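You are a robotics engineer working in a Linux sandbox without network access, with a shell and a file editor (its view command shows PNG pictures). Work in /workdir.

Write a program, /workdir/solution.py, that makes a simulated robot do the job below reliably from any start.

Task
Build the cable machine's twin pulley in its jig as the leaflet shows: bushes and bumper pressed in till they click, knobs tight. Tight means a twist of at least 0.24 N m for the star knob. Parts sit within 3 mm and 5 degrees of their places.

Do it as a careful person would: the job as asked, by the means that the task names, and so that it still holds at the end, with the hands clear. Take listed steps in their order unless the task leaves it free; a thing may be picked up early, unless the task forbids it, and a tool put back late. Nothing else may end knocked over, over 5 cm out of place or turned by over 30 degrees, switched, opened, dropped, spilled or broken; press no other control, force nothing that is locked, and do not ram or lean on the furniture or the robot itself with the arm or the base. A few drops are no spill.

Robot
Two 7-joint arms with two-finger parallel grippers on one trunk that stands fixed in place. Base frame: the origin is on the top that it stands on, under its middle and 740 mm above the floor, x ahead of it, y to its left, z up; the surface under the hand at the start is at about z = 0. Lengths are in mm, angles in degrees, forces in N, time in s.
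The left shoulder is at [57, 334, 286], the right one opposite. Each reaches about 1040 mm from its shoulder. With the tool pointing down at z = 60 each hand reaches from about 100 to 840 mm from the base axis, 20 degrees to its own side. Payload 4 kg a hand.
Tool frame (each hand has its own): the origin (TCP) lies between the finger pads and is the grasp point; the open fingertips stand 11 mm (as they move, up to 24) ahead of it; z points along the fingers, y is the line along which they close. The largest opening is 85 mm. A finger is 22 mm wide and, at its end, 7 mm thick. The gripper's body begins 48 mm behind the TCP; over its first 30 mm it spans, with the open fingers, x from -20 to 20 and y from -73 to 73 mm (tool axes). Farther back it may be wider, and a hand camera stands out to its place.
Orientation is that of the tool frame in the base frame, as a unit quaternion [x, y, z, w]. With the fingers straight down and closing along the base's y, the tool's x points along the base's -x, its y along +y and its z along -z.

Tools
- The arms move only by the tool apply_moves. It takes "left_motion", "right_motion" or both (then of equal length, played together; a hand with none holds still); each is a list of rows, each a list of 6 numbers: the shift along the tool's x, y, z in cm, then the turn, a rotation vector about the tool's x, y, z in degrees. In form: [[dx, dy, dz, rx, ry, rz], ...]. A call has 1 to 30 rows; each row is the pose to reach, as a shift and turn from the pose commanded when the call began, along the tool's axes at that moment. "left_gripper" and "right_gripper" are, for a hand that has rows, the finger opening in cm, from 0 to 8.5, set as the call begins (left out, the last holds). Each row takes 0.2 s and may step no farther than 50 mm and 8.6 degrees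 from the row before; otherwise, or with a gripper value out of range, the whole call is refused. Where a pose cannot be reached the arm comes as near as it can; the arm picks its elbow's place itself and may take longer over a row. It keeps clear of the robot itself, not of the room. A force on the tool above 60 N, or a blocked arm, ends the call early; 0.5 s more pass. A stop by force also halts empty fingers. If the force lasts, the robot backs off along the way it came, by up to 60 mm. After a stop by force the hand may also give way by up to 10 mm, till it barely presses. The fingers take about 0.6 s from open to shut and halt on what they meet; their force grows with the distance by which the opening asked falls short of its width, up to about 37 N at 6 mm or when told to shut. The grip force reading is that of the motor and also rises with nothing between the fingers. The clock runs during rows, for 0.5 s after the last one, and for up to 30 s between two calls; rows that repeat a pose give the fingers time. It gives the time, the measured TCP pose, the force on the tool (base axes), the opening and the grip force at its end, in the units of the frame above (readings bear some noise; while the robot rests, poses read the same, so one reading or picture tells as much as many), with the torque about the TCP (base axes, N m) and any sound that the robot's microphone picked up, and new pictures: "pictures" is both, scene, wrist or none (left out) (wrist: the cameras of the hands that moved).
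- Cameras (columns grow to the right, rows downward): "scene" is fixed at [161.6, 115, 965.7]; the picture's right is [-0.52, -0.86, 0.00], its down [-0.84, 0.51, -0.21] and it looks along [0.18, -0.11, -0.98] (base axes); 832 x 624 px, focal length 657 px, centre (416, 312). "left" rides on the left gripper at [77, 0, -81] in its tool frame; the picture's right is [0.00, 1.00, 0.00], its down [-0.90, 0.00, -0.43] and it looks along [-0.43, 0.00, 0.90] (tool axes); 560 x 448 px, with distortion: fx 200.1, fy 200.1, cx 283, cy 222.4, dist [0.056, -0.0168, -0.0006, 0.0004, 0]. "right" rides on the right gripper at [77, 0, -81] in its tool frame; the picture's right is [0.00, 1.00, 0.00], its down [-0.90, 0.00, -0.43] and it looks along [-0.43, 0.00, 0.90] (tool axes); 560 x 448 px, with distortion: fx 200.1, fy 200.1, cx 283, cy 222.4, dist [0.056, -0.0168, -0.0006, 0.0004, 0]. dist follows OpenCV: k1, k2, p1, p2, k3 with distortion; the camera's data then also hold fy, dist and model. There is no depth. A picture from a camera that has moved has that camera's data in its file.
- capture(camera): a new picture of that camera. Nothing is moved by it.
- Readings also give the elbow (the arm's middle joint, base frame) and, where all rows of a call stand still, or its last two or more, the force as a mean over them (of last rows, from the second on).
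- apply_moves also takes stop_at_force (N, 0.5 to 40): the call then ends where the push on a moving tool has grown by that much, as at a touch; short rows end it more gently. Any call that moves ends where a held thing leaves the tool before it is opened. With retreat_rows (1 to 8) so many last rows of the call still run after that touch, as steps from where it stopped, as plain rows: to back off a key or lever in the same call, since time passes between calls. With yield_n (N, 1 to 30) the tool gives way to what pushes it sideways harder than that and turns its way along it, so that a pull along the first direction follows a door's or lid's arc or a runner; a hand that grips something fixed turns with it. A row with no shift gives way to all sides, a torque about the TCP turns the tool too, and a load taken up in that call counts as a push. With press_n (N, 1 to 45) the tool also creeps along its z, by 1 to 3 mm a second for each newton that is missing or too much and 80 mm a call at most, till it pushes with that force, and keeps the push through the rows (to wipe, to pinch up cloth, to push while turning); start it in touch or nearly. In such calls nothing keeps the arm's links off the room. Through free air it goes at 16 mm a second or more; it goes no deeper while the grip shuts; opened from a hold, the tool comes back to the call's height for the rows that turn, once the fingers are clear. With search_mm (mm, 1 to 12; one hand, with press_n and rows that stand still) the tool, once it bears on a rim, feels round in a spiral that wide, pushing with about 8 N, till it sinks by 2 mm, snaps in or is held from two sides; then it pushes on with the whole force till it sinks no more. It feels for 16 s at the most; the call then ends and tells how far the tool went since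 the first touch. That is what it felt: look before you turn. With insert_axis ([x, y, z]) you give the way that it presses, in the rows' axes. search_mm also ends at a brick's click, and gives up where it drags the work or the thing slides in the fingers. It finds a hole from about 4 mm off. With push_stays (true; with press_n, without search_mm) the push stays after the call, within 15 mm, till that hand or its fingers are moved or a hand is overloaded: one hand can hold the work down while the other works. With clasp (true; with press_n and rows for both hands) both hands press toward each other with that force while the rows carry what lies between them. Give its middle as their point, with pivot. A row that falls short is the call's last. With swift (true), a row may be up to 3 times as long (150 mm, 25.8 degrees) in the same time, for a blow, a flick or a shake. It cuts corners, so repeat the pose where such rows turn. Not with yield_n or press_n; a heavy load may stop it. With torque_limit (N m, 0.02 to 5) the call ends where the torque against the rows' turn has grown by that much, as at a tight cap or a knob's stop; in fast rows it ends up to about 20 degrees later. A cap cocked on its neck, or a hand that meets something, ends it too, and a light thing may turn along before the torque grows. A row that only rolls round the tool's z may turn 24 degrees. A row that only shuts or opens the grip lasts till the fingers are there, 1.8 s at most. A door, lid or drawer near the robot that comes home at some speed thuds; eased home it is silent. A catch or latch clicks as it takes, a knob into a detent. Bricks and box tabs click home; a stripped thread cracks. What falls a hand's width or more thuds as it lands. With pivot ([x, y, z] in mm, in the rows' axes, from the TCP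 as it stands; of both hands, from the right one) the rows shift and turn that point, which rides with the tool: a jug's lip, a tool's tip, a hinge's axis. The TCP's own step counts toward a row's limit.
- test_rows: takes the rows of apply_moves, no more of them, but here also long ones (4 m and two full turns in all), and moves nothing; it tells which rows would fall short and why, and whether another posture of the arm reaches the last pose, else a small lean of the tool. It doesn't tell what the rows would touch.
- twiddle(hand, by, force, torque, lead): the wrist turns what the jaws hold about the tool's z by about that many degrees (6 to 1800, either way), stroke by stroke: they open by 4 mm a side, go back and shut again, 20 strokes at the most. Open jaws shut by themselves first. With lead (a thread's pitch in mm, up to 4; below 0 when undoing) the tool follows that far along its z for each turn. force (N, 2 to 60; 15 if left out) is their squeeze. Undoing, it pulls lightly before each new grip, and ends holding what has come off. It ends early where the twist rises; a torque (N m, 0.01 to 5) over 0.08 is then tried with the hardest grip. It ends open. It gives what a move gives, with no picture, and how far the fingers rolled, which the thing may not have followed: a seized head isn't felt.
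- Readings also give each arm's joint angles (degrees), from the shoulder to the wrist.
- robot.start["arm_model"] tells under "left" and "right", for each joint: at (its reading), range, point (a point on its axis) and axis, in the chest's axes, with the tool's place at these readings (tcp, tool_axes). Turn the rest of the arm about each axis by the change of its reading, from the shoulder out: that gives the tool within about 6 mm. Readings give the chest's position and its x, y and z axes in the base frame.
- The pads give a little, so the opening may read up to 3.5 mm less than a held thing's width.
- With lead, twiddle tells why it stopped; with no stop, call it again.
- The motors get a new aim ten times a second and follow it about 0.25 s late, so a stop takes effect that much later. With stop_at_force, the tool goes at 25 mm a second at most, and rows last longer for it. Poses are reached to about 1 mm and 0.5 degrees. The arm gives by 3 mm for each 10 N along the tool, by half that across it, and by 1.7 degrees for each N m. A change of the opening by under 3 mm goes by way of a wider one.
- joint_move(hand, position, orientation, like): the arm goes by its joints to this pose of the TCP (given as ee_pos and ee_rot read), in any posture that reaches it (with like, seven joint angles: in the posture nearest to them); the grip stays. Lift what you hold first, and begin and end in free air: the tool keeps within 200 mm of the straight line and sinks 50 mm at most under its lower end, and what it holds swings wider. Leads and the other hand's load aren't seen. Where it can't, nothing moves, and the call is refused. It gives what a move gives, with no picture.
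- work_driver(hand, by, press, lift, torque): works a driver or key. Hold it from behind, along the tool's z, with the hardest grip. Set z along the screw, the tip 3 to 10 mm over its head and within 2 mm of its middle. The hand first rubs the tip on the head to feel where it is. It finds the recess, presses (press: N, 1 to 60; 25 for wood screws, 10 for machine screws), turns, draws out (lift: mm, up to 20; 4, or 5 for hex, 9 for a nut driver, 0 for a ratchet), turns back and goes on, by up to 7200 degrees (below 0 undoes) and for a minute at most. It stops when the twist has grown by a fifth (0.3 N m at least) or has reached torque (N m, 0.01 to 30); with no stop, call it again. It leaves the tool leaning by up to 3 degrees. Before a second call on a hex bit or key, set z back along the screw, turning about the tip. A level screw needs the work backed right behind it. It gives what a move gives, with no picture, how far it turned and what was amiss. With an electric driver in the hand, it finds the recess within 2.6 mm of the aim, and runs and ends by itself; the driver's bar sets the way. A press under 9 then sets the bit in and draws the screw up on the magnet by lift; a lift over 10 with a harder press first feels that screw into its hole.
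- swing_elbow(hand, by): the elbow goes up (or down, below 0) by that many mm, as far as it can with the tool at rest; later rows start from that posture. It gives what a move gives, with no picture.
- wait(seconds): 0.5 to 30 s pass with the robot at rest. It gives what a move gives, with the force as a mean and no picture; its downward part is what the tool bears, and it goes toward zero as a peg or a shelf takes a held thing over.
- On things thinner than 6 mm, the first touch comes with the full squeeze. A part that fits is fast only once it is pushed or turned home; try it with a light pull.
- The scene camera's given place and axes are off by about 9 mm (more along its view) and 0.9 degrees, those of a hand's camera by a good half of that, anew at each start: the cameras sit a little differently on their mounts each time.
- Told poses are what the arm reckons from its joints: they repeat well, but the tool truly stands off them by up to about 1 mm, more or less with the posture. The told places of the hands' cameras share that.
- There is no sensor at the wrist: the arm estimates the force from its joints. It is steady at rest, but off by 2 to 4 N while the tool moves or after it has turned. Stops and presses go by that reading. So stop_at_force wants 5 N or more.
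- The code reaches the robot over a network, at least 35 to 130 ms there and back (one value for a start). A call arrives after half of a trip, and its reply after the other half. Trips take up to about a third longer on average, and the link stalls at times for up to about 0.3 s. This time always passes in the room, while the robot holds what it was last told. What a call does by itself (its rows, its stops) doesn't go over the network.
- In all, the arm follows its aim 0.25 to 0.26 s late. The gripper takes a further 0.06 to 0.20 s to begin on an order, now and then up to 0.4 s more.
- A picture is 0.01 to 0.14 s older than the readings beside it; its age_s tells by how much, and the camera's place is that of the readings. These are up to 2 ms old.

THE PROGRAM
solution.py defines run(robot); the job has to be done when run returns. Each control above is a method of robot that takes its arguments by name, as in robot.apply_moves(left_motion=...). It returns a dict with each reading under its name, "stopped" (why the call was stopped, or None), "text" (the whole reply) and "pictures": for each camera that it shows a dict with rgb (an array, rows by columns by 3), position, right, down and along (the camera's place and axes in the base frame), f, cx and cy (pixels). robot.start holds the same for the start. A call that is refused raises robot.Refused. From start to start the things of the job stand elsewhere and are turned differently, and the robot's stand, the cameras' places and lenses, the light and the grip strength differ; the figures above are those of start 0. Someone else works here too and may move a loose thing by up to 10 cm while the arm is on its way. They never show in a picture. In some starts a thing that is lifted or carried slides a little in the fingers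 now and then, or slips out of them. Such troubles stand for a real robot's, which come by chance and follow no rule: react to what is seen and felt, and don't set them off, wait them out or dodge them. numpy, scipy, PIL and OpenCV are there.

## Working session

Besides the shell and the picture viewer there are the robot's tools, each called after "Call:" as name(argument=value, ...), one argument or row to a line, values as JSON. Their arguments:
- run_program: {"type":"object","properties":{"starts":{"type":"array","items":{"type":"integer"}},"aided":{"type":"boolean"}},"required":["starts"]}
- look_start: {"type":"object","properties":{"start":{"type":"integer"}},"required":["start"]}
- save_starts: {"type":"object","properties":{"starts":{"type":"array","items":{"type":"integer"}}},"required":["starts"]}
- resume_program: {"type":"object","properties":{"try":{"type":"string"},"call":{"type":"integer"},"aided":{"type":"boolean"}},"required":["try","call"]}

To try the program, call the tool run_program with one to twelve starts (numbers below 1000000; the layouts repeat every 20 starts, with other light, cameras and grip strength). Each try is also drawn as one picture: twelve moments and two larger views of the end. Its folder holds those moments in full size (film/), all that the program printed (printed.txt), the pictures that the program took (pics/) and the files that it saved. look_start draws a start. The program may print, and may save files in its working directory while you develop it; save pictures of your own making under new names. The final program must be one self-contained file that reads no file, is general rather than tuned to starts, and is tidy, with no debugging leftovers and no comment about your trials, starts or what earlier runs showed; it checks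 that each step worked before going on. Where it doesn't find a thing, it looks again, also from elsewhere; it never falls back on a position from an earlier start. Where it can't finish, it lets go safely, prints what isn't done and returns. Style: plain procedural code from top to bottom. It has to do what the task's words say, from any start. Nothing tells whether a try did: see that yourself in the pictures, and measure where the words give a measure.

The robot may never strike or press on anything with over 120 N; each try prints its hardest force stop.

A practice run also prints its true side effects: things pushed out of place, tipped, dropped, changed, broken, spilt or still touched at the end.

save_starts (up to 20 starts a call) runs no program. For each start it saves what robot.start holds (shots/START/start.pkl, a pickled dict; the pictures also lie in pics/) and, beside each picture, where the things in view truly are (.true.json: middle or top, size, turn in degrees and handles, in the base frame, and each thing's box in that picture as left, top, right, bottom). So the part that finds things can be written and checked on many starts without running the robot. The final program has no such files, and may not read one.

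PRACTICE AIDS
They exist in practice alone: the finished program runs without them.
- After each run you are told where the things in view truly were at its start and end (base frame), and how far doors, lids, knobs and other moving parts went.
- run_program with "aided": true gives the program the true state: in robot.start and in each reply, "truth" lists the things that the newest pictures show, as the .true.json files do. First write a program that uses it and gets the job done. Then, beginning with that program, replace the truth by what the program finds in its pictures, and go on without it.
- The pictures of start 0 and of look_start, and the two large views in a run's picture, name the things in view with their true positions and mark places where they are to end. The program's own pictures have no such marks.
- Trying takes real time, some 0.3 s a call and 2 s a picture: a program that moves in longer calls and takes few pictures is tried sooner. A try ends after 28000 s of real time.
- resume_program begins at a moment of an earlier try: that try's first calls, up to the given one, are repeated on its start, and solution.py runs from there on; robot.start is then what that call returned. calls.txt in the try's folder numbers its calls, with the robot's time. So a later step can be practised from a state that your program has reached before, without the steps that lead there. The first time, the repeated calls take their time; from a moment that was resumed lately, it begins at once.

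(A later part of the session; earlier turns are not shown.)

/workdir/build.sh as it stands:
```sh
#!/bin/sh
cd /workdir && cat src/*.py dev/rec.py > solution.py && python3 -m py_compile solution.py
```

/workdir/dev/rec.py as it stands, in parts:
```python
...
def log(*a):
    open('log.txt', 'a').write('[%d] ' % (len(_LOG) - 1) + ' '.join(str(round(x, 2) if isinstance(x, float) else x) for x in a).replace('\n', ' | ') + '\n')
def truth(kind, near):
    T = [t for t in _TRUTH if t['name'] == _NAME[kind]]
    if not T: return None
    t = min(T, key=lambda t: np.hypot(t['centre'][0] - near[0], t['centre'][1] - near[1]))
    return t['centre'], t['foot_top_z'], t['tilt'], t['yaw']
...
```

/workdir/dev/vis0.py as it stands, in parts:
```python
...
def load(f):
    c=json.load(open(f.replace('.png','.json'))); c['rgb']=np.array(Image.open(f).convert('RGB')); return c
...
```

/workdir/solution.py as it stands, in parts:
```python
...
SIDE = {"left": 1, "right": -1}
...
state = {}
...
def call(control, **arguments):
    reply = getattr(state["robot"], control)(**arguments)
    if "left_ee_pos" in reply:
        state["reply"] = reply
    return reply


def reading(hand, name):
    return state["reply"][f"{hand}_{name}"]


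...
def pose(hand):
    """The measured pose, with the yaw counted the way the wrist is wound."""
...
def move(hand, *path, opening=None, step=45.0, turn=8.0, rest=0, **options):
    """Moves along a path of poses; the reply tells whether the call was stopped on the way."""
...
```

Call:
run_program(
  starts=[1,3,4,5],
  aided=true,
)

```text
start 1: the program ran to its end; ended at 880 s after 367 calls; force stops 0; side effects: none; picture: runs/010_start1/film.png
truly, at the start (base frame, mm): short spacer middle [313.0, -152.0, 5.0], turned 169.0 degrees; pulley wheel middle [429.0, 185.0, 10.0], turned 156.0 degrees; cable guard middle [134.0, 200.0, 20.0], turned 122.0 degrees; short spacer middle [248.0, 11.0, 5.0], turned 56.0 degrees; pulley wheel middle [168.0, 14.0, 10.0], turned 29.0 degrees; cable guard middle [99.0, -23.0, 20.0], turned -133.0 degrees; long spacer middle [362.0, 192.0, 20.0], turned -121.0 degrees; cover plate middle [436.0, 10.0, 15.0], turned -90.0 degrees; brass bush middle [204.0, 229.0, 14.0], turned 176.0 degrees; star knob middle [185.0, 164.0, 9.0], turned -108.0 degrees; brass bush middle [220.0, -216.0, 14.0], turned 144.0 degrees; star knob middle [392.0, -184.0, 9.0], turned 66.0 degrees; rubber bumper middle [194.0, -126.0, 9.0], turned -80.0 degrees; locker eight key middle [414.0, 390.0, 6.0], turned -92.0 degrees; locker ten key middle [324.0, 390.0, 6.0], turned -85.0 degrees; locker six key middle [414.0, 454.0, 6.0], turned -100.0 degrees
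truly, at the end (base frame, mm): pulley wheel middle [326.0, 56.0, 30.0], turned -163.0 degrees; pulley wheel middle [326.0, -36.0, 30.0], turned 33.0 degrees; cover plate middle [327.0, 9.0, 51.0], turned -90.0 degrees; star knob middle [326.0, 56.0, 63.0], turned -143.0 degrees; star knob middle [326.0, -36.0, 63.0], turned 25.0 degrees; rubber bumper middle [326.0, 10.0, 64.0], turned -70.0 degrees; pulley frame middle [326.0, 10.0, 38.0], turned -90.0 degrees; pulley leaflet middle [628.0, 67.0, 133.0], turned -90.0 degrees; tap leaflet middle [515.0, -510.0, 133.0], turned -90.0 degrees; scrap tray middle [216.0, -635.0, 13.0], turned -90.0 degrees; tap lever middle [273.0, -360.0, 9.0], turned -90.0 degrees; worn valve middle [356.0, -420.0, 24.0], turned -90.0 degrees; locker ten key middle [324.0, 390.0, 6.0], turned -85.0 degrees; valve spring middle [276.0, -420.0, 11.0], turned -90.0 degrees; tap bonnet middle [196.0, -360.0, 21.0], turned -90.0 degrees; locker thirteen key middle [234.0, 390.0, 6.0], turned -86.0 degrees

start 3: the program ran to its end; ended at 885 s after 441 calls; force stops 0; side effects: none; picture: runs/010_start3/film.png
truly, at the start (base frame, mm): short spacer middle [236.0, -56.0, 5.0], turned -31.0 degrees; pulley wheel middle [149.0, 254.0, 10.0], turned -78.0 degrees; cable guard middle [348.0, 284.0, 20.0], turned -83.0 degrees; short spacer middle [103.0, -172.0, 5.0], turned 166.0 degrees; pulley wheel middle [401.0, -135.0, 10.0], turned -146.0 degrees; cable guard middle [537.0, -106.0, 20.0], turned 40.0 degrees; long spacer middle [199.0, 113.0, 20.0], turned -68.0 degrees; cover plate middle [486.0, 60.0, 15.0], turned -90.0 degrees; brass bush middle [254.0, 203.0, 14.0], turned 2.0 degrees; star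 knob middle [460.0, 230.0, 9.0], turned -173.0 degrees; brass bush middle [263.0, -121.0, 14.0], turned -153.0 degrees; star knob middle [296.0, 61.0, 9.0], turned -81.0 degrees; rubber bumper middle [425.0, -235.0, 9.0], turned 132.0 degrees; pulley leaflet middle [640.0, 159.0, 133.0], turned -91.0 degrees; tap leaflet middle [565.0, -460.0, 133.0], turned -90.0 degrees; worn valve middle [406.0, -370.0, 24.0], turned -90.0 degrees
truly, at the end (base frame, mm): pulley wheel middle [376.0, 106.0, 30.0], turned -67.0 degrees; cable guard middle [376.0, 151.0, 29.0], turned -88.0 degrees; pulley wheel middle [376.0, 14.0, 30.0], turned -137.0 degrees; cable guard middle [375.0, -31.0, 29.0], turned 43.0 degrees; long spacer middle [376.0, 60.0, 29.0], turned -64.0 degrees; cover plate middle [376.0, 60.0, 51.0], turned -90.0 degrees; star knob middle [376.0, 106.0, 63.0], turned 146.0 degrees; star knob middle [376.0, 14.0, 63.0], turned 171.0 degrees; rubber bumper middle [376.0, 60.0, 64.0], turned 106.0 degrees; pulley frame middle [376.0, 60.0, 38.0], turned -90.0 degrees; pulley leaflet middle [640.0, 159.0, 133.0], turned -91.0 degrees; locker eleven key middle [246.0, 623.0, 6.0], turned -6.0 degrees; locker one key middle [284.0, 506.0, 6.0], turned -79.0 degrees; locker five key middle [374.0, 505.0, 6.0], turned -97.0 degrees; tap lever middle [323.0, -310.0, 9.0], turned -90.0 degrees; locker six key middle [464.0, 505.0, 6.0], turned -100.0 degrees

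start 4: the program ran to its end; ended at 835 s after 379 calls; force stops 0; side effects: none; picture: runs/010_start4/film.png
truly, at the start (base frame, mm): short spacer middle [238.0, 59.0, 5.0], turned 116.0 degrees; pulley wheel middle [79.0, 186.0, 10.0], turned 133.0 degrees; cable guard middle [202.0, 298.0, 20.0], turned 164.0 degrees; short spacer middle [318.0, -176.0, 5.0], turned -56.0 degrees; pulley wheel middle [245.0, -157.0, 10.0], turned 24.0 degrees; cable guard middle [501.0, -100.0, 20.0], turned 98.0 degrees; long spacer middle [423.0, -173.0, 20.0], turned 38.0 degrees; cover plate middle [486.0, 60.0, 15.0], turned -90.0 degrees; brass bush middle [282.0, -14.0, 14.0], turned -59.0 degrees; star knob middle [451.0, 252.0, 9.0], turned -31.0 degrees; brass bush middle [238.0, 141.0, 14.0], turned -143.0 degrees; star knob middle [464.0, 199.0, 9.0], turned 178.0 degrees; rubber bumper middle [294.0, 193.0, 9.0], turned 120.0 degrees; pulley leaflet middle [653.0, 20.0, 133.0], turned -86.0 degrees; pulley frame middle [376.0, 60.0, 38.0], turned -90.0 degrees; tap lever middle [323.0, -310.0, 9.0], turned -90.0 degrees
truly, at the end (base frame, mm): pulley wheel middle [375.0, 106.0, 30.0], turned 162.0 degrees; cable guard middle [376.0, 151.0, 29.0], turned 163.0 degrees; pulley wheel middle [375.0, 14.0, 30.0], turned 25.0 degrees; cover plate middle [375.0, 59.0, 51.0], turned -90.0 degrees; star knob middle [375.0, 106.0, 63.0], turned -69.0 degrees; star knob middle [375.0, 14.0, 63.0], turned 155.0 degrees; rubber bumper middle [375.0, 60.0, 64.0], turned 123.0 degrees; pulley frame middle [375.0, 60.0, 38.0], turned -90.0 degrees; pulley leaflet middle [653.0, 20.0, 133.0], turned -86.0 degrees; locker five key middle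 [374.0, 505.0, 6.0], turned -97.0 degrees; tap lever middle [323.0, -310.0, 9.0], turned -90.0 degrees; locker six key middle [464.0, 505.0, 6.0], turned -100.0 degrees; locker ten key middle [374.0, 440.0, 6.0], turned -85.0 degrees; locker thirteen key middle [284.0, 440.0, 6.0], turned -86.0 degrees; tap bonnet middle [246.0, -310.0, 21.0], turned -90.0 degrees; locker eight key middle [464.0, 440.0, 6.0], turned -92.0 degrees

start 5: the program ran to its end; ended at 1244 s after 516 calls; force stops 0; side effects: none; picture: runs/010_start5/film.png
truly, at the start (base frame, mm): short spacer middle [232.0, 31.0, 5.0], turned 113.0 degrees; pulley wheel middle [332.0, 204.0, 10.0], turned -77.0 degrees; cable guard middle [68.0, 217.0, 20.0], turned 89.0 degrees; short spacer middle [161.0, -18.0, 5.0], turned 127.0 degrees; pulley wheel middle [287.0, -269.0, 10.0], turned 128.0 degrees; cable guard middle [393.0, 106.0, 20.0], turned -168.0 degrees; long spacer middle [450.0, 136.0, 20.0], turned -174.0 degrees; cover plate middle [436.0, -40.0, 15.0], turned -90.0 degrees; brass bush middle [170.0, 89.0, 14.0], turned -102.0 degrees; star knob middle [428.0, 247.0, 9.0], turned 154.0 degrees; brass bush middle [208.0, -324.0, 14.0], turned 170.0 degrees; star knob middle [234.0, 89.0, 9.0], turned -20.0 degrees; rubber bumper middle [392.0, -237.0, 9.0], turned -168.0 degrees; pulley leaflet middle [623.0, 11.0, 133.0], turned -90.0 degrees; locker eight key middle [414.0, 340.0, 6.0], turned -92.0 degrees; locker six key middle [414.0, 405.0, 6.0], turned -100.0 degrees
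truly, at the end (base frame, mm): pulley wheel middle [326.0, 7.0, 30.0], turned -81.0 degrees; cable guard middle [326.0, 52.0, 30.0], turned 82.0 degrees; pulley wheel middle [326.0, -85.0, 30.0], turned 132.0 degrees; cable guard middle [326.0, -130.0, 29.0], turned -170.0 degrees; long spacer middle [326.0, -39.0, 30.0], turned -174.0 degrees; cover plate middle [327.0, -39.0, 51.0], turned -90.0 degrees; star knob middle [328.0, -83.0, 81.0], turned -11.0 degrees; star knob middle [326.0, -85.0, 63.0], turned -52.0 degrees; rubber bumper middle [392.0, -237.0, 9.0], turned -168.0 degrees; tap lever middle [273.0, -410.0, 9.0], turned -90.0 degrees; tap bonnet middle [196.0, -410.0, 21.0], turned -90.0 degrees; locker thirteen key middle [234.0, 340.0, 6.0], turned -86.0 degrees; locker ten key middle [324.0, 340.0, 6.0], turned -85.0 degrees; valve spring middle [276.0, -470.0, 11.0], turned -90.0 degrees; new valve middle [196.0, -470.0, 24.0], turned -90.0 degrees; locker one key middle [234.0, 406.0, 6.0], turned -79.0 degrees
Stopped: no knob is to be seen. Not done: knob, knob, bumper.
```

```bash
cd /workdir; cut -c1-330 runs/010_start1/log.txt; head -30 runs/010_start1/printed.txt | cut -c1-300
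```

```text
[29] calib left [ 1.8  4.  -9.7 -0.1 -0.4 -0.3] [325.9  10.5  90.1] [325.8   9.9  90.1] [435.9  10.5  90.1] [0.4 0.7 0.8]
[38] calib right [0.1 1.5 2.6 0.1 0.  0.3] [325.2   9.7  90.1] [325.2  10.3  90.1] [435.7   9.9  90.1] [-0.5 -1.   0.9]
[38] stock [('bush', [219.0, -217.0], 0.63), ('knob', [184.0, 164.0], 0.61), ('knob', [392.0, -185.0], 0.59), ('bush', [202.0, 229.0], 0.59), ('guard', [134.0, 200.0], 0.55), ('guard', [98.0, -23.0], 0.5), ('wheel', [168.0, 13.0], 0.48), ('short spacer', [248.0, 11.0], 0.56), ('bumper', [194.0, -127.0], 0.46), ('short spacer', [
[38] ==== short spacer -46.0 64.7
[40] plan right [ 247.5   11.2   26.5 -152.9    0. ] 37.0 2
[42] look short spacer [247.5  11.2] [247.3  10.4] 0.89
[49] closed 21.7 [ 247.3   10.6   26.8 -153.     0.3] [-0.3  0.  26.8] (array([246.8,  10.1]), 0.05603085458278656) ([248.0, 11.0, 5.0], [0.0, 10.0], 0, 56.0)
[53] hover 21.7 [324.6 -35.1 105.3 -89.7   0.2] ([325.0, -35.0, 84.0], [79.0, 89.0], 0, 119.0)
[57]   lower 9.7 None False [-0.7, 0.7, 5.5] 21.7
[61] after ([326.0, -35.0, 15.0], [10.0, 20.0], 0, 120.0)
[61] ==== short spacer 46.0 101.1
[63] plan right [ 312.  -152.3   26.5  -90.5    0. ] 37.0 2
[65] look short spacer [ 312.  -152.3] [ 312.7 -152.1] 0.66
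[72] closed 21.7 [ 311.9 -152.6   26.8  -90.5    0.2] [ 0.4  0.  26.8] (array([ 311.9, -152.9]), 0.03987551108002663) ([312.0, -152.0, 5.0], [0.0, 10.0], 0, 169.0)
[76] hover 21.7 [325.9  56.5 105.7 -90.2   0.1] ([327.0, 57.0, 84.0], [79.0, 89.0], 0, 169.0)
[80]   lower 9.9 stopped in row 18 (right hand): the force on the tool changed by as much as was asked; the commanded pose now lies on the row's line, as far along as the tool got False [0.4, 0.4, 1.8] 21.7
[84] after ([325.0, 56.0, 15.0], [10.0, 20.0], 0, 169.0)
[84] ==== wheel -46.0 124.5
[86] plan right [168.   12.7  23.8 -93.8   0. ] 73.0 2
[88] look wheel [168.   12.7] [167.4  12.7] 0.67
[95] closed 57.7 [167.   12.7  23.4 -93.3   0. ] [ 0.1  0.  23.4] (array([166.6,  13.9]), 0.27131399512290955) ([168.0, 14.0, 10.0], [0.0, 20.0], 0, 30.0)
[99] hover 57.7 [325.2 -35.9 103.  -90.2  -0.2] ([326.0, -35.0, 89.0], [79.0, 100.0], 0, 33.0)
[103]   lower 20.3 stopped in row 16 (right hand): the force on the tool changed by as much as was asked; the commanded pose now lies on the row's line, as far along as the tool got False [0.6, 0.3, 2.4] 57.7
[107] after ([325.0, -35.0, 30.0], [20.0, 40.0], 0, 33.0)
[107] ==== wheel 46.0 149.3
[111] plan left [427.5 185.2  23.8  48.1   0. ] 73.0 2
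[113] look wheel [427.5 185.2] [428.  184.7] 0.61
[120] closed 57.4 [428.  184.9  22.7  48.2   0.2] [ 0.1 -0.  22.7] (array([427.8, 185. ]), 0.2957995533943176) ([429.0, 186.0, 10.0], [0.0, 20.0], 0, 155.0)
[124] hover 57.4 [325.4  55.7 100.9  90.   -0.2] ([325.0, 57.0, 88.0], [78.0, 98.0], 0, -163.0)
[128]   lower 20.1 stopped in row 16 (left hand): the force on the tool changed by as much as was asked; the commanded pose now lies on the row's line, as far along as the tool got False [0.3, 2.3, 0.6] 57.4
[132] after ([326.0, 57.0, 30.0], [20.0, 40.0], 0, -163.0)
[132] ==== bush -46.0 185.2
[134] plan left [ 219.  -216.8   44.4   92.4    0. ] 40.0 2
[136] look bush [ 219.  -216.8] [ 219.5 -216. ] 0.77
[143] closed 24.8 [ 219.9 -216.1   44.4   92.4    0.1] [-0.1  0.  44.4] (array([ 219.3, -216.3]), 0.2876965403556824) ([220.0, -216.0, 14.0], [0.0, 28.0], 0, 144.0)
[147] hover 24.8 [326.  -36.2 123.6  90.2  -0.2] ([325.0, -36.0, 93.0], [79.0, 108.0], 1, 141.0)
[151]    HEARD heard: snap
[151]   lower 21.3 None True [0.3, 0.7, 3.1] 24.8
[155] after ([325.0, -36.0, 35.0], [21.0, 49.0], 0, 141.0)
[155] ==== bush 46.0 209.5
[159] plan right [202.5 228.7  44.4 -90.5   0. ] 40.0 2
[161] look bush [202.5 228.7] [202.6 227.8] 0.86
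[168] closed 24.8 [202.4 228.2  44.8 -90.4  -0.1] [-0.3  0.  44.8] (array([202.6, 227.7]), 0.4194345772266388) ([203.0, 229.0, 14.0], [0.0, 28.0], 0, 176.0)
[172] hover 24.8 [325.5  56.4 122.2 -89.8   0. ] ([326.0, 57.0, 92.0], [77.0, 106.0], 1, 177.0)
[176]    HEARD heard: snap
[176]   lower 21.7 stopped in row 15 (right hand): the force on the tool changed by as much as was asked; the commanded pose now lies on the row's line, as far along as the tool got True [1.0, 0.8, -0.5] 24.8
[180] after ([326.0, 57.0, 35.0], [21.0, 49.0], 0, 177.0)
[180] ==== long spacer 0.0 245.9
[182] plan right [360.  192.7  44.7 -89.9   0. ] 31.5 2
[184] look long spacer [360.  192.7] [360.3 191.6] 0.76
[191] closed 15.5 [360.5 192.2  44.5 -89.7   0.2] [-0.7 -0.  44.5] (array([360.2, 191.1]), 0.03523840755224228) ([361.0, 192.0, 20.0], [0.0, 39.0], 0, -121.0)
[195] hover 15.5 [325.6  12.  116.7 -89.7   0. ] ([326.0, 12.0, 92.0], [72.0, 111.0], 0, -121.0)
[199]   lower 10.1 stopped in row 16 (right hand): the force on the tool changed by as much as was asked; the commanded pose now lies on the row's line, as far along as the tool got False [1.7, -1.5, 2.2] 15.5
[203] after ([326.0, 11.0, 30.0], [10.0, 49.0], 0, -122.0)
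[203] ==== guard -91.0 269.3
[205] plan right [ 102.1  -25.2   45.  -203.4  -25. ] 31.5 2
[207] look guard [ 97.5 -23.3] [ 97.8 -23.6] 0.78
[212] closed 15.2 [ 102.   -26.4   44.7 -203.5  -25. ] [14.3 -0.  42.6] (array([ 96.9, -25.2]), 0.020251018926501274) ([98.0, -24.0, 20.0], [0.0, 39.0], 0, -132.0)
[223] plan right [186.  -32.   44.7 -91.1   0. ] 31.5 2
[225] look guard [186. -32.] [185.8 -32.1] 0.82
[232] closed 15.5 [185.3 -32.   45.4 -91.5   0.1] [-0.2  0.  45.4] (array([185. , -32.3]), 0.027189407497644424) ([186.0, -31.0, 20.0], [0.0, 39.0], 0, -131.0)
[236] hover 15.5 [325.6 -80.7 109.7 -90.1  -0.2] ([326.0, -80.0, 84.0], [64.0, 103.0], 0, -129.0)
[240]   lower 9.9 stopped in row 15 (right hand): the force on the tool changed by as much as was asked; the commanded pose now lies on the row's line, as far along as the tool got False [-1.6, -0.4, 1.4] 15.5
[244] after ([325.0, -80.0, 30.0], [10.0, 49.0], 0, -129.0)
[244] ==== guard 91.0 318.5
[246] plan right [133.5 200.2  44.7 -92.1   0. ] 31.5 2
[248] look guard [133.5 200.2] [132.5 199.4] 0.8
[255] closed 15.2 [131.7 199.5  45.6 -91.9  -0.1] [-0.   0.  45.6] (array([131.7, 199. ]), 0.029830191284418106) ([133.0, 200.0, 20.0], [0.0, 39.0], 0, 123.0)
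[259] hover 15.2 [325.4 100.8 109.4 -90.    0.2] ([326.0, 102.0, 83.0], [64.0, 103.0], 1, 125.0)
[263]   lower 53.3 stopped in row 5 (right hand): the force on the tool changed by as much as was asked; the commanded pose now lies on the row's line, as far along as the tool got False [0.3, -0.7, 1.5] 15.2
[264]   search 9.8 stopped in row 2 (right hand): it sank and bears again, or is held from two sides; the commanded pose is now the measured one False [ -0.2  -0.6 -43.5   0.1   0. ] 15.2
[268] after ([325.0, 102.0, 30.0], [10.0, 49.0], 0, 125.0)
[268] ==== cover 0.0 346.1
[272] cover [435.7   9.9  90.1] [435.3   9.5  90. ]
[272] clearance 31.0
[279] closed 52.1 [435.5   9.5  28.3 -90.1   0.2] [-0.  -0.  16.3] [435.1   8.9  89.9]
[283] hover 52.1 [324.9  11.1  95.  -89.7   0.1] ([325.0, 11.0, 81.0], [79.0, 84.0], 0, -90.0)
[287]   lower 53.2 stopped in row 9 (right hand): the force on the tool changed by as much as was asked; the commanded pose now lies on the row's line, as far along as the tool got False [-1.2, 0.0, -2.2] 52.1
[288]   search 47.8 None False [-1.  -1.9 -5.4 -1.6  0.2] 52.4
[292] after ([326.0, 9.0, 52.0], [49.0, 54.0], 0, -90.0)
[292] ==== knob -46.0 385.6
[294] plan right [ 391.5 -185.3   29.7  -86.     0. ] 48.0 2
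[296] look knob [ 391.5 -185.3] [ 391.1 -184.9] 0.88
[303] closed 31.9 [ 391.1 -184.9   29.8  -85.9   -0.1] [ 0.1 -0.  29.8] (array([ 391.2, -185.2]), 0.7758032083511353) ([391.0, -184.0, 9.0], [0.0, 19.0], 1, 65.0)
[307] hover 31.9 [325.  -36.6 108.7 -89.8   0.2] ([326.0, -35.0, 88.0], [79.0, 98.0], 2, 61.0)
[311]   lower 70.0 stopped in row 5 (right hand): the force on the tool changed by as much as was asked; the commanded pose now lies on the row's line, as far along as the tool got False [0.0, 0.6, -0.3] 31.9
[312]   search 61.9 None False [-0.4 -0.2 -8.1 -0.4  0.2] 31.3
[313]   twiddle 59.4 time_s: 487.3 | left_ee_pos: [339.8, 620.1, 365.0] | left_ee_rot: [0.865, -0.502, -0.001, -0.002] | left_ft_force: [0.6, -1.4, 0.0] | left_mean force: [0.41, -1.61, -0.02] | left_ft_torque: [0.25, 0.05, -0.13] | left_opening: 34.1 | left_finger_force: 0.1 | left_joint angles: [-85.1, 19.8, -56.3, 80.8, 16.6,
[314]   twiddle 57.0 time_s: 546.8 | left_ee_pos: [339.8, 620.1, 365.0] | left_ee_rot: [0.865, -0.502, -0.001, -0.002] | left_ft_force: [-0.6, 0.4, 0.7] | left_mean force: [-1.01, 0.45, 0.58] | left_ft_torque: [0.07, -0.03, -0.17] | left_opening: 34.1 | left_finger_force: 0.1 | left_joint angles: [-85.1, 19.8, -56.2, 80.8, 16.5,
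[315]   twiddle 55.9 time_s: 609.2 | left_ee_pos: [339.8, 620.1, 365.0] | left_ee_rot: [0.865, -0.502, -0.001, -0.002] | left_ft_force: [-0.9, -1.0, 1.5] | left_mean force: [-0.63, -0.89, 1.33] | left_ft_torque: [0.19, -0.15, -0.01] | left_opening: 34.1 | left_finger_force: 0.0 | left_joint angles: [-85.0, 19.8, -56.2, 80.8, 16.
[317] ==== knob 46.0 611.7
[319] plan right [184.5 164.2  29.7 -90.4   0. ] 48.0 2
[321] look knob [184.5 164.2] [184.1 163. ] 0.9
[328] closed 32.5 [184.4 162.2  29.4 -90.   -0.4] [ 1.  -0.  29.4] (array([184.1, 162.2]), 0.8200244307518005) ([185.0, 164.0, 9.0], [0.0, 18.0], 1, -108.0)
[332] hover 32.5 [324.4  55.6 109.1 -90.    0.1] ([325.0, 57.0, 89.0], [79.0, 98.0], 1, -108.0)
[336]   lower 69.4 stopped in row 5 (right hand): the force on the tool changed by as much as was asked; the commanded pose now lies on the row's line, as far along as the tool got False [1.2, -2.0, -0.9] 32.5
[337]   search 61.4 None False [ 0.8  0.5 -8.  -0.8  0.4] 32.5
[338]   twiddle 59.2 time_s: 715.2 | left_ee_pos: [339.7, 620.1, 365.0] | left_ee_rot: [0.865, -0.502, -0.001, -0.002] | left_ft_force: [-0.5, -1.0, 0.9] | left_mean force: [-0.41, -1.08, 0.98] | left_ft_torque: [0.36, 0.04, -0.03] | left_opening: 34.1 | left_finger_force: 0.0 | left_joint angles: [-85.0, 19.8, -56.1, 80.8, 16.5
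[339]   twiddle 57.1 time_s: 774.7 | left_ee_pos: [339.8, 620.0, 365.0] | left_ee_rot: [0.865, -0.502, -0.001, -0.002] | left_ft_force: [-1.1, -1.6, -0.6] | left_mean force: [-0.84, -1.62, -0.62] | left_ft_torque: [0.28, -0.24, 0.1] | left_opening: 34.1 | left_finger_force: 0.0 | left_joint angles: [-84.9, 19.7, -56.0, 80.8, 16.
[340]   twiddle 55.6 time_s: 837.8 | left_ee_pos: [339.7, 620.1, 365.0] | left_ee_rot: [0.865, -0.502, -0.001, -0.002] | left_ft_force: [-0.1, -2.0, 0.5] | left_mean force: [-0.06, -1.97, 0.7] | left_ft_torque: [0.48, 0.01, -0.04] | left_opening: 34.1 | left_finger_force: 0.0 | left_joint angles: [-84.9, 19.7, -56.0, 80.8, 16.4,
[342] ==== bumper 0.0 840.2
[346] plan left [ 193.5 -126.8   28.5   92.5    0. ] 37.0 2
[348] look bumper [ 193.5 -126.8] [ 193.1 -125.9] 0.52
[355] closed 21.7 [ 193.  -126.6   28.2   92.8    0.2] [-0.9 -0.  28.2] (array([ 192.1, -125.4]), 0.015167172998189926) ([193.0, -126.0, 10.0], [0.0, 19.0], 1, -78.0)
[359] hover 21.1 [325.1   8.2  99.3  90.   -0.1] ([325.0, 9.0, 81.0], [71.0, 90.0], 1, -70.0)
[363]    HEARD heard: snap
[363]   lower 54.0 stopped in row 6 (left hand): the force on the tool changed by as much as was asked; the commanded pose now lies on the row's line, as far along as the tool got True [2.3, 0.7, -1.3] 21.1
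[367] after ([326.0, 10.0, 64.0], [55.0, 73.0], 0, -70.0)
```

View /workdir/runs/010_start1/film.png

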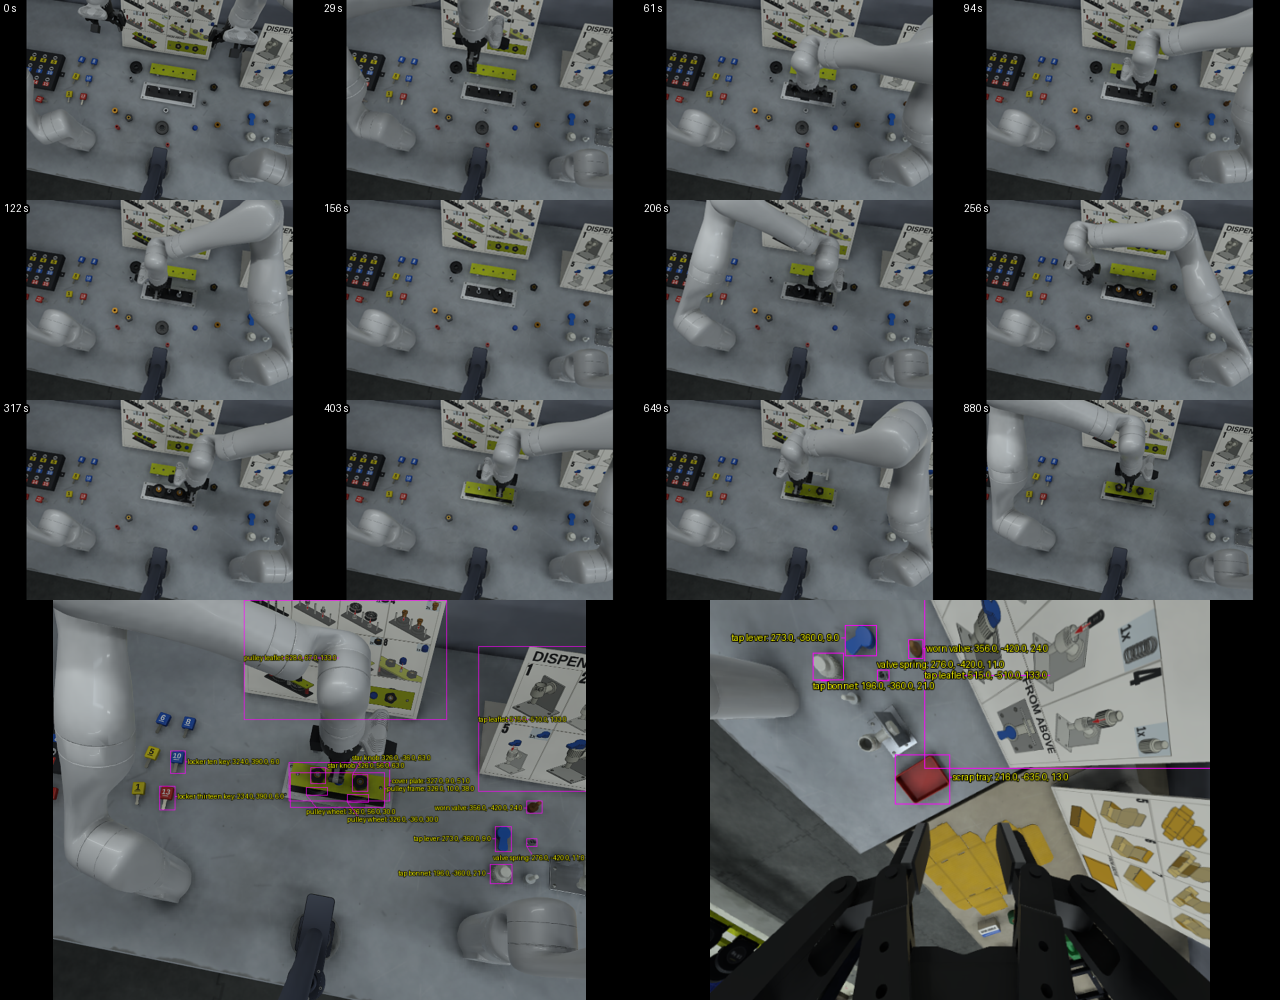

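```bash
cd /workdir && cp solution.py dev/solution_v1.py
for s in 3 4 5; do echo "== $s"; grep -v -E "calib|stock|plan|after|HEARD heard: snap|twiddle|clearance" runs/010_start$s/log.txt | sed -e 's/stopped in row.*as the tool got/STOP/; s/stopped in row.*measured one/SANK/' | awk '/====/{h=$0; next} /LOST|moved|failed|search|OUT OF|STOPPED|HEARD|press/{if(h){print h; h=""}; print}' | cut -c1-200; done; grep -n -A40 "==== knob -46" runs/010_start5/log.txt | cut -c1-170
```

```text
== 3
[214] ==== bush -46.0 234.0
[240]   press 49.8 49.0 time_s: 262.5 | left_ee_pos: [376.9, 12.9, 73.6] | left_ee_rot: [-0.707, 0.708, 0.001, 0.001] | left_ft_force: [-0.6, 3.1, 8.9] | left_ft_torque: [-0.11, 0.18 [-0.6, 3.1, 8.9]
[291] ==== guard -91.0 323.2
[311]   search 10.3 SANK False [ -0.2  -1.6 -43.5   0.2   1. ] 16.0
[415] ==== bumper 0.0 849.9
[437]   search 54.5 SANK True [-0.1 -0.4 -9.1 -0.2 -0.2] 21.1
== 4
[191] ==== bush 46.0 224.9
[211]   search 21.0 SANK True [  0.1   0.3 -13.2   0.    0. ] 24.8
[215] ==== long spacer 0.0 250.5
[232]   search 9.2 SANK False [  1.2   1.6 -22.6   0.3  -0.7] 16.1
[307] ==== knob -46.0 364.1
[323]   search 61.6 None False [-0.3  1.3 -7.7 -1.8  0.9] 32.5
[328] ==== knob 46.0 586.5
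[348]   search 62.9 SANK False [-0.4  0.4 -7.  -0.   0.2] 32.5
[353] ==== bumper 0.0 799.7
[375]   search 54.1 SANK True [-0.1  0.2 -9.4  0.7 -0.3] 21.7
== 5
[38] ==== short spacer -46.0 67.2
[58]   search 8.5 None False [ -0.1   0.7 -61.5  -2.4   0.2] 20.7
[416] ==== cover 0.0 436.7
[436]   search 48.9 SANK False [  0.5   2.2 -22.3  -0.3   0.2] 52.0
[440] ==== knob -46.0 465.2
[488]   search 71.1 None False [-1.   0.7 -0.7 -0.3  0.6] 31.3
[490]   search 71.2 None False [-0.9 -0.4  0.2  0.2  0.4] 31.3
84:[440] ==== knob -46.0 465.2
85-[444] plan right [234.   90.1  29.7 -90.7   0. ] 48.0 2
86-[446] look knob [234.   90.1] [233.1  89.5] 0.9
87-[453] closed 31.3 [233.   89.3  29.4 -90.6  -0.1] [ 0.2  0.  29.4] (array([233. ,  89.7]), 0.5510527491569519) ([234.0, 90.0, 9.0], [0.0, 19.0], 2, -19.0)
88-[457] hover 31.3 [323.9 -85.3 107.2 -89.8  -0. ] ([325.0, -85.0, 87.0], [77.0, 97.0], 2, -18.0)
89-[461]   lower 63.0 None False [-1.4, -2.2, 4.2] 30.8
90-[462]   twiddle 59.5 time_s: 560.9 | left_ee_pos: [339.7, 620.4, 364.8] | left_ee_rot: [0.866, -0.501, 0.001, -0.002] | left_ft_force: [1.1, -0.8, 2.6] | left_mean for
91-[463]   twiddle 57.1 time_s: 620.5 | left_ee_pos: [339.7, 620.4, 364.8] | left_ee_rot: [0.866, -0.501, 0.001, -0.002] | left_ft_force: [1.2, 1.9, 1.3] | left_mean forc
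92-[464]   twiddle 55.5 time_s: 671.2 | left_ee_pos: [339.7, 620.4, 364.8] | left_ee_rot: [0.866, -0.501, 0.001, -0.002] | left_ft_force: [2.6, -0.8, 1.5] | left_ft_torqu
93-[470] plan left [427.5 247.6  29.7  88.9   0. ] 48.0 2
94-[472] look knob [427.5 247.6] [427.  247.6] 0.88
95-[479] closed 32.0 [427.3 246.9  29.   88.9  -0.2] [-0.6  0.  29. ] (array([425.8, 247.4]), 0.747200071811676) ([427.0, 247.0, 9.0], [0.0, 18.0], 1, 155.0)
96-[483] hover 32.0 [326.6 -86.5 108.7  90.2   0.3] ([326.0, -87.0, 89.0], [80.0, 98.0], 1, 156.0)
97-[487]   lower 71.8 stopped in row 4 (left hand): the force on the tool changed by as much as was asked; the commanded pose now lies on the row's line, as far along as 
98-[488]   search 71.1 None False [-1.   0.7 -0.7 -0.3  0.6] 31.3
99-[489]   lower 71.0 stopped in row 3 (left hand): the force on the tool changed by as much as was asked; the commanded pose now lies on the row's line, as far along as 
100-[490]   search 71.2 None False [-0.9 -0.4  0.2  0.2  0.4] 31.3
101-[491]   lower 71.2 stopped in row 3 (left hand): the force on the tool changed by as much as was asked; the commanded pose now lies on the row's line, as far along as
102-[492]   twiddle 70.7 time_s: 810.1 | left_ee_pos: [323.8, -86.6, 98.8] | left_ee_rot: [0.712, 0.702, -0.004, -0.001] | left_ft_force: [-4.0, -0.1, 3.6] | left_mean fo
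103-[493]   twiddle 70.0 time_s: 869.6 | left_ee_pos: [324.7, -85.9, 98.1] | left_ee_rot: [0.651, 0.759, -0.009, -0.007] | left_ft_force: [-3.0, 0.5, 2.7] | left_mean for
104-[494]   twiddle 69.9 time_s: 929.2 | left_ee_pos: [323.9, -86.3, 98.0] | left_ee_rot: [0.653, 0.757, -0.004, -0.007] | left_ft_force: [-0.2, -1.1, 0.0] | left_mean fo
105-[495]   twiddle 67.8 time_s: 988.4 | left_ee_pos: [321.5, -86.7, 95.9] | left_ee_rot: [0.653, 0.757, -0.004, -0.006] | left_ft_force: [-1.6, 2.2, 0.3] | left_mean for
106-[496]   twiddle 67.1 time_s: 1048.0 | left_ee_pos: [321.5, -86.0, 95.2] | left_ee_rot: [0.655, 0.756, 0.0, -0.005] | left_ft_force: [-2.5, 0.6, 1.5] | left_mean force
107-[497]   twiddle 67.4 time_s: 1107.5 | left_ee_pos: [323.3, -83.7, 95.5] | left_ee_rot: [0.655, 0.755, 0.002, -0.005] | left_ft_force: [-2.0, -1.5, 2.6] | left_mean fo
108-[498]   twiddle 67.0 time_s: 1166.7 | left_ee_pos: [324.9, -82.6, 95.1] | left_ee_rot: [0.656, 0.755, 0.003, -0.004] | left_ft_force: [-1.4, 0.3, 3.6] | left_mean for
109-[499]   twiddle 68.8 time_s: 1226.3 | left_ee_pos: [327.9, -81.4, 96.9] | left_ee_rot: [0.659, 0.752, 0.001, 0.0] | left_ft_force: [-3.3, -0.3, 3.5] | left_mean force
```

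```bash
cd /workdir && python3 - <<'EOF'
import pickle
log=pickle.load(open('runs/010_start1/log.pkl','rb'))
for i in (313,315):
    r=log[i][2]; print(list(r.keys())); print([l for l in r['text'].split('\n') if not l.startswith(('left','chest'))])
EOF
for s in 1 3 4 5; do grep hover runs/010_start$s/log.txt | awk '{printf "%s ", $3}'; echo; grep hover runs/010_start$s/log.txt | sed -e 's/.*\], \[\(.*\)\], \([0-9]*\),.*/\1:t\2/' | tr '\n' ' ' | sed 's/\.0//g'; echo; done
```

```text
['stopped', 'text', 'time_s', 'left_ee_pos', 'left_ee_rot', 'left_ft_force', 'left_mean force', 'left_ft_torque', 'left_opening', 'left_finger_force', 'left_joint angles', 'left_elbow', 'right_ee_pos', 'right_ee_rot', 'right_ft_force', 'right_mean force', 'right_ft_torque', 'right_opening', 'right_finger_force', 'right_joint angles', 'right_elbow', 'chest position', 'chest axes', 'fingers rolled', 'strokes', 'truth']
['time_s: 487.3', 'right_ee_pos: [327.0, -35.1, 88.3]', 'right_ee_rot: [-0.086, 0.996, 0.004, -0.001]', 'right_ft_force: [0.5, 0.1, -0.6]', 'right_mean force: [0.32, 0.58, -0.43]', 'right_ft_torque: [-0.12, 0.07, -0.14]', 'right_opening: 47.7', 'right_finger_force: 0.1', 'right_joint angles: [83.5, 38.8, 53.5, 115.0, -43.2, 48.2, -175.2]', 'right_elbow: [97.9, -65.0, 611.1]', 'fingers rolled: 980.0', 'strokes: 6']
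['stopped', 'text', 'time_s', 'left_ee_pos', 'left_ee_rot', 'left_ft_force', 'left_mean force', 'left_ft_torque', 'left_opening', 'left_finger_force', 'left_joint angles', 'left_elbow', 'right_ee_pos', 'right_ee_rot', 'right_ft_force', 'right_mean force', 'right_ft_torque', 'right_opening', 'right_finger_force', 'right_joint angles', 'right_elbow', 'chest position', 'chest axes', 'fingers rolled', 'strokes', 'truth']
['time_s: 609.2', 'right_ee_pos: [325.6, -35.7, 84.8]', 'right_ee_rot: [0.996, -0.09, 0.008, 0.003]', 'right_ft_force: [-0.6, 0.2, -0.1]', 'right_mean force: [-0.64, 0.37, -0.58]', 'right_ft_torque: [-0.24, -0.26, -0.08]', 'right_opening: 47.7', 'right_finger_force: 0.0', 'right_joint angles: [54.7, 30.2, 8.5, 114.4, -5.8, 35.6, -52.9]', 'right_elbow: [187.0, -159.8, 648.9]', 'fingers rolled: 476.0', 'strokes: 6', 'stopped: the twist at the wrist rose to the torque asked for']
21.7 21.7 57.7 57.4 24.8 24.8 15.5 15.5 15.2 52.1 31.9 32.5 21.1 
79, 89:t0 79, 89:t0 79, 100:t0 78, 98:t0 79, 108:t1 77, 106:t1 72, 111:t0 64, 103:t0 64, 103:t1 79, 84:t0 79, 98:t2 79, 98:t1 71, 90:t1 
22.1 21.1 57.3 57.3 24.3 25.0 15.7 16.0 15.4 51.8 32.3 32.0 21.1 
78, 88:t0 79, 89:t0 79, 99:t0 78, 99:t0 79, 107:t0 79, 107:t1 71, 110:t0 63, 102:t0 65, 104:t0 79, 84:t0 78, 97:t0 79, 98:t1 73, 91:t0 
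21.7 21.3 58.1 57.7 24.5 24.8 16.1 15.7 15.0 52.1 32.5 32.5 22.0 
79, 89:t0 80, 90:t0 79, 99:t0 79, 99:t0 78, 106:t1 79, 107:t0 71, 110:t0 64, 103:t1 64, 103:t1 78, 84:t0 79, 98:t1 79, 97:t1 72, 91:t3 
21.6 21.2 58.0 58.0 24.8 24.8 16.0 15.6 15.6 52.0 31.3 32.0 
79, 89:t0 80, 90:t0 80, 100:t0 79, 99:t0 78, 106:t0 79, 107:t0 72, 111:t0 64, 103:t0 64, 103:t0 77, 84:t1 77, 97:t2 80, 98:t1 
```

```bash
cd /workdir && python3 - <<'EOF'
import pickle
for s in (1,3,4,5):
    log=pickle.load(open(f'runs/010_start{s}/log.pkl','rb'))
    for i,(n,k,r,p) in enumerate(log):
        if n=='twiddle' and i<470:
            h=k['hand']; print(s,i,r['time_s'],r[h+'_ee_pos'],r.get('fingers rolled'),r.get('strokes'),r['stopped'],r[h+'_opening'],r[h+'_ft_torque'][2])
EOF
sed -n '/==== bush -46/,/==== bush 46/p' runs/010_start3/log.txt | cut -c1-190;  grep -E "====|plan" runs/010_start5/log.txt | cut -c1-90; sed -n '/==== short spacer -46/,/==== short spacer 46/p' runs/010_start5/log.txt | cut -c1-190; grep calib runs/010_start[345]/log.txt | cut -c15-
```

```text
1 313 487.3 [327.0, -35.1, 88.3] 980.0 6 None 47.7 -0.14
1 314 546.8 [326.7, -34.1, 85.9] 720.0 5 None 47.7 -0.08
1 315 609.2 [325.6, -35.7, 84.8] 476.0 6 the twist at the wrist rose to the torque asked for 47.7 -0.08
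1 338 715.2 [326.0, 56.3, 87.7] 960.0 6 None 48.7 -0.01
1 339 774.7 [325.9, 56.4, 85.6] 720.0 5 None 48.7 0.09
1 340 837.8 [326.0, 56.5, 84.1] 500.0 6 the twist at the wrist rose to the torque asked for 48.4 -0.08
3 385 506.1 [376.4, 13.2, 90.1] 970.0 6 None 48.0 -0.17
3 386 565.9 [376.4, 13.6, 88.9] 720.0 5 None 48.0 -0.05
3 387 618.9 [376.2, 12.6, 87.8] 476.0 5 the twist at the wrist rose to the torque asked for 47.4 0.03
3 411 719.4 [375.9, 106.1, 88.4] 890.0 6 None 47.4 -0.57
3 412 780.3 [376.5, 105.6, 85.5] 720.0 5 None 47.4 -0.55
3 413 847.2 [376.5, 106.1, 82.3] 569.0 6 the twist at the wrist rose to the torque asked for 47.4 -0.01
4 324 459.9 [375.6, 14.7, 86.2] 890.0 6 None 48.3 -0.13
4 325 519.2 [375.7, 14.4, 83.5] 720.0 5 None 47.2 -0.11
4 326 584.4 [375.8, 14.1, 82.1] 578.0 6 the twist at the wrist rose to the torque asked for 46.9 -0.08
4 349 671.7 [375.4, 106.3, 87.4] 890.0 6 None 48.3 -0.1
4 350 730.9 [375.9, 105.7, 84.7] 720.0 5 None 47.9 -0.14
4 351 797.3 [375.8, 105.8, 83.4] 568.0 6 the twist at the wrist rose to the torque asked for 47.6 0.14
5 462 560.9 [326.3, -86.1, 88.5] 990.0 6 None 47.3 -0.13
5 463 620.5 [325.6, -85.9, 86.1] 720.0 5 None 47.3 -0.19
5 464 671.2 [326.2, -85.9, 84.5] 475.0 5 it has come off its thread and is still held 32.5 0.23
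[214] ==== bush -46.0 234.0
[216] plan left [ 262.5 -121.6   44.4   92.3    0. ] 40.0 2
[218] look bush [ 262.5 -121.6] [ 264.1 -120.5] 0.79
[225] closed 24.3 [ 264.1 -120.1   44.2   92.5   -0.2] [ 0.5  0.  44.2] (array([ 263.4, -120.4]), 0.36141958832740784) ([263.0, -121.0, 14.0], [0.0, 28.0], 0, -153.0)
[229] hover 24.3 [377.2  13.8 122.9  89.9   0.1] ([376.0, 13.0, 93.0], [79.0, 107.0], 0, -156.0)
[233]   lower 21.1 None False [1.6, 0.4, 1.8] 24.3
[240]    HEARD heard: snap
[240]   press 49.8 49.0 time_s: 262.5 | left_ee_pos: [376.9, 12.9, 73.6] | left_ee_rot: [-0.707, 0.708, 0.001, 0.001] | left_ft_force: [-0.6, 3.1, 8.9] | left_ft_torque: [-0.11, 0.18 [-0.6, 
[243] after ([376.0, 13.0, 35.0], [21.0, 49.0], 0, -157.0)
[243] ==== bush 46.0 264.1
[38] ==== short spacer -46.0 67.2
[40] plan right [231.   31.6  26.5 -93.4   0. ] 37.0 2
[62] ==== short spacer 46.0 124.8
[64] plan right [160.5 -17.9  26.5 -86.1   0. ] 37.0 2
[84] ==== wheel -46.0 149.1
[86] plan right [ 285.  -266.9   23.8  -93.6    0. ] 73.0 2
[107] ==== wheel 46.0 175.7
[109] plan right [331.5 204.1  23.8 -87.    0. ] 73.0 2
[130] ==== bush -46.0 201.7
[132] plan right [169.5  90.1  44.4 -90.9   0. ] 40.0 2
[153] ==== bush 46.0 226.2
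[220] plan right [ 211.4 -321.7   44.6 -154.1  -25. ] 40.0 2
[240] plan right [ 346.  -304.    44.4  -88.1    0. ] 40.0 2
[261] ==== long spacer 0.0 301.1
[265] plan left [448.5 135.1  44.7  91.1   0. ] 31.5 2
[285] ==== guard -91.0 336.4
[287] plan left [391.5 105.1  44.7  91.6   0. ] 31.5 2
[308] ==== guard 91.0 361.4
[375] plan left [ 67.4 211.1  45.   89.1 -25. ] 31.5 2
[395] plan left [186.   16.   44.7  90.1   0. ] 31.5 2
[416] ==== cover 0.0 436.7
[440] ==== knob -46.0 465.2
[444] plan right [234.   90.1  29.7 -90.7   0. ] 48.0 2
[470] plan left [427.5 247.6  29.7  88.9   0. ] 48.0 2
[38] ==== short spacer -46.0 67.2
[40] plan right [231.   31.6  26.5 -93.4   0. ] 37.0 2
[42] look short spacer [231.   31.6] [230.8  32. ] 0.88
[49] closed 21.6 [231.   32.9  26.8 -93.7  -0.1] [-0.9 -0.  26.8] (array([231.3,  32.7]), 0.03108065016567707) ([232.0, 32.0, 5.0], [0.0, 10.0], 0, 113.0)
[53] hover 21.6 [324.1 -84.3 105.7 -90.1  -0. ] ([325.0, -85.0, 84.0], [79.0, 89.0], 0, 116.0)
[57]   lower 70.0 stopped in row 5 (right hand): the force on the tool changed by as much as was asked; the commanded pose now lies on the row's line, as far along as the tool got False [-0.
[58]   search 8.5 None False [ -0.1   0.7 -61.5  -2.4   0.2] 20.7
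[62] after ([326.0, -85.0, 15.0], [10.0, 20.0], 0, 123.0)
[62] ==== short spacer 46.0 124.8
3/log.txt:[29] calib left [ 1.4  1.7 -0.1 -0.   0.3  0.3] [377.   59.5  90.1] [376.9  59.4  90.1] [487.5  60.   90.1] [0.7 0.4 1. ]
3/log.txt:[38] calib right [ 4.7 -0.5  3.5 -0.2 -0.2  0.2] [375.7  58.4  90. ] [375.8  59.   89.9] [485.7  58.4  90. ] [-0.3 -1.1  0.4]
4/log.txt:[29] calib left [ 0.7 -2.8  8.5  0.6 -0.   0.2] [375.4  58.7  90.1] [375.5  58.2  90. ] [485.9  58.8  90.1] [-0.2 -0.1  0.9]
4/log.txt:[38] calib right [  0.7  -6.  -13.   -0.2   0.    0.5] [376.9  59.2  89.9] [376.8  59.8  90. ] [487.2  59.4  90. ] [ 2.1 -0.5 -0.8]
5/log.txt:[29] calib left [ 2.6  5.1  9.4 -0.5 -0.3  0.1] [325.8 -39.4  90. ] [325.7 -39.5  89.9] [436.1 -39.3  89.9] [1.  0.2 0.9]
5/log.txt:[38] calib right [ 0.2  1.3 -2.8 -0.  -0.2 -0. ] [324.6 -38.9  90.1] [324.7 -38.7  90. ] [434.7 -39.2  90. ] [-0.9  0.8  0.4]
```

```bash
cd /workdir && cat > dev/exp.py <<'EOF'

_main = run
def tighten(hand): return True
def run(robot):
    if robot.start['time_s'] < 100: return _main(robot)
    state.update(robot=robot, reply=robot.start, offset={h: np.zeros(3) for h in SIDE})
    h = 'right'
    r = call('twiddle', hand=h, by=1080, force=15, torque=0.35, lead=1.5); log(r['stopped'], r['fingers rolled'], pose(h), reading(h, 'joint angles'))
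    p = pose(h); p[3] += 60 if reading(h, 'joint angles')[6] < 0 else 0
    move(h, p); move(h, p, opening=0, rest=2)
    r = call('wait', seconds=1); t0 = np.array(reading(h, 'ft_torque')); log('grip', reading(h, 'opening'), t0)
    y0 = pose(h)[3]
    for i in range(45):
        r = call('apply_moves', right_motion=[[0, 0, 0, 0, 0, 2]] * 3)
        log(i, round(pose(h)[3] - y0, 1), reading(h, 'ft_torque')[2], reading(h, 'opening'), r['stopped'])
        if 'heard' in r['text']: break
    r = move(h, pose(h), opening=50, rest=2); log('open', reading(h, 'ft_torque'))
EOF
cat src/*.py dev/exp.py dev/rec.py > solution.py
```

```text
(no output)
```

Call:
resume_program(
  try="runs/010_start1",
  call=314,
  aided=true,
)

```text
start 1: the program ran to its end; ended at 668 s after 50 calls; force stops 0; side effects: none; picture: runs/011_start1/film.png
truly, at the start (base frame, mm): short spacer middle [313.0, -152.0, 5.0], turned 169.0 degrees; pulley wheel middle [429.0, 185.0, 10.0], turned 156.0 degrees; cable guard middle [134.0, 200.0, 20.0], turned 122.0 degrees; short spacer middle [248.0, 11.0, 5.0], turned 56.0 degrees; pulley wheel middle [168.0, 14.0, 10.0], turned 29.0 degrees; cable guard middle [99.0, -23.0, 20.0], turned -133.0 degrees; long spacer middle [362.0, 192.0, 20.0], turned -121.0 degrees; cover plate middle [436.0, 10.0, 15.0], turned -90.0 degrees; brass bush middle [204.0, 229.0, 14.0], turned 176.0 degrees; star knob middle [185.0, 164.0, 9.0], turned -108.0 degrees; brass bush middle [220.0, -216.0, 14.0], turned 144.0 degrees; star knob middle [392.0, -184.0, 9.0], turned 66.0 degrees; rubber bumper middle [194.0, -126.0, 9.0], turned -80.0 degrees; locker eight key middle [414.0, 390.0, 6.0], turned -92.0 degrees; locker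 ten key middle [324.0, 390.0, 6.0], turned -85.0 degrees; locker six key middle [414.0, 454.0, 6.0], turned -100.0 degrees
truly, at the end (base frame, mm): pulley wheel middle [326.0, 56.0, 30.0], turned -163.0 degrees; short spacer middle [326.0, -36.0, 15.0], turned 120.0 degrees; pulley wheel middle [326.0, -37.0, 30.0], turned 33.0 degrees; long spacer middle [326.0, 10.0, 29.0], turned -122.0 degrees; cover plate middle [327.0, 9.0, 51.0], turned -90.0 degrees; star knob middle [185.0, 164.0, 9.0], turned -108.0 degrees; star knob middle [326.0, -36.0, 63.0], turned 3.0 degrees; rubber bumper middle [194.0, -126.0, 9.0], turned -80.0 degrees; pulley frame middle [326.0, 10.0, 38.0], turned -90.0 degrees; pulley leaflet middle [628.0, 67.0, 133.0], turned -90.0 degrees; tap bonnet middle [196.0, -360.0, 21.0], turned -90.0 degrees; locker eleven key middle [196.0, 573.0, 6.0], turned -6.0 degrees; locker five key middle [324.0, 455.0, 6.0], turned -97.0 degrees; locker six key middle [414.0, 454.0, 6.0], turned -100.0 degrees; locker one key middle [234.0, 456.0, 6.0], turned -79.0 degrees; locker ten key middle [324.0, 390.0, 6.0], turned -85.0 degrees
```

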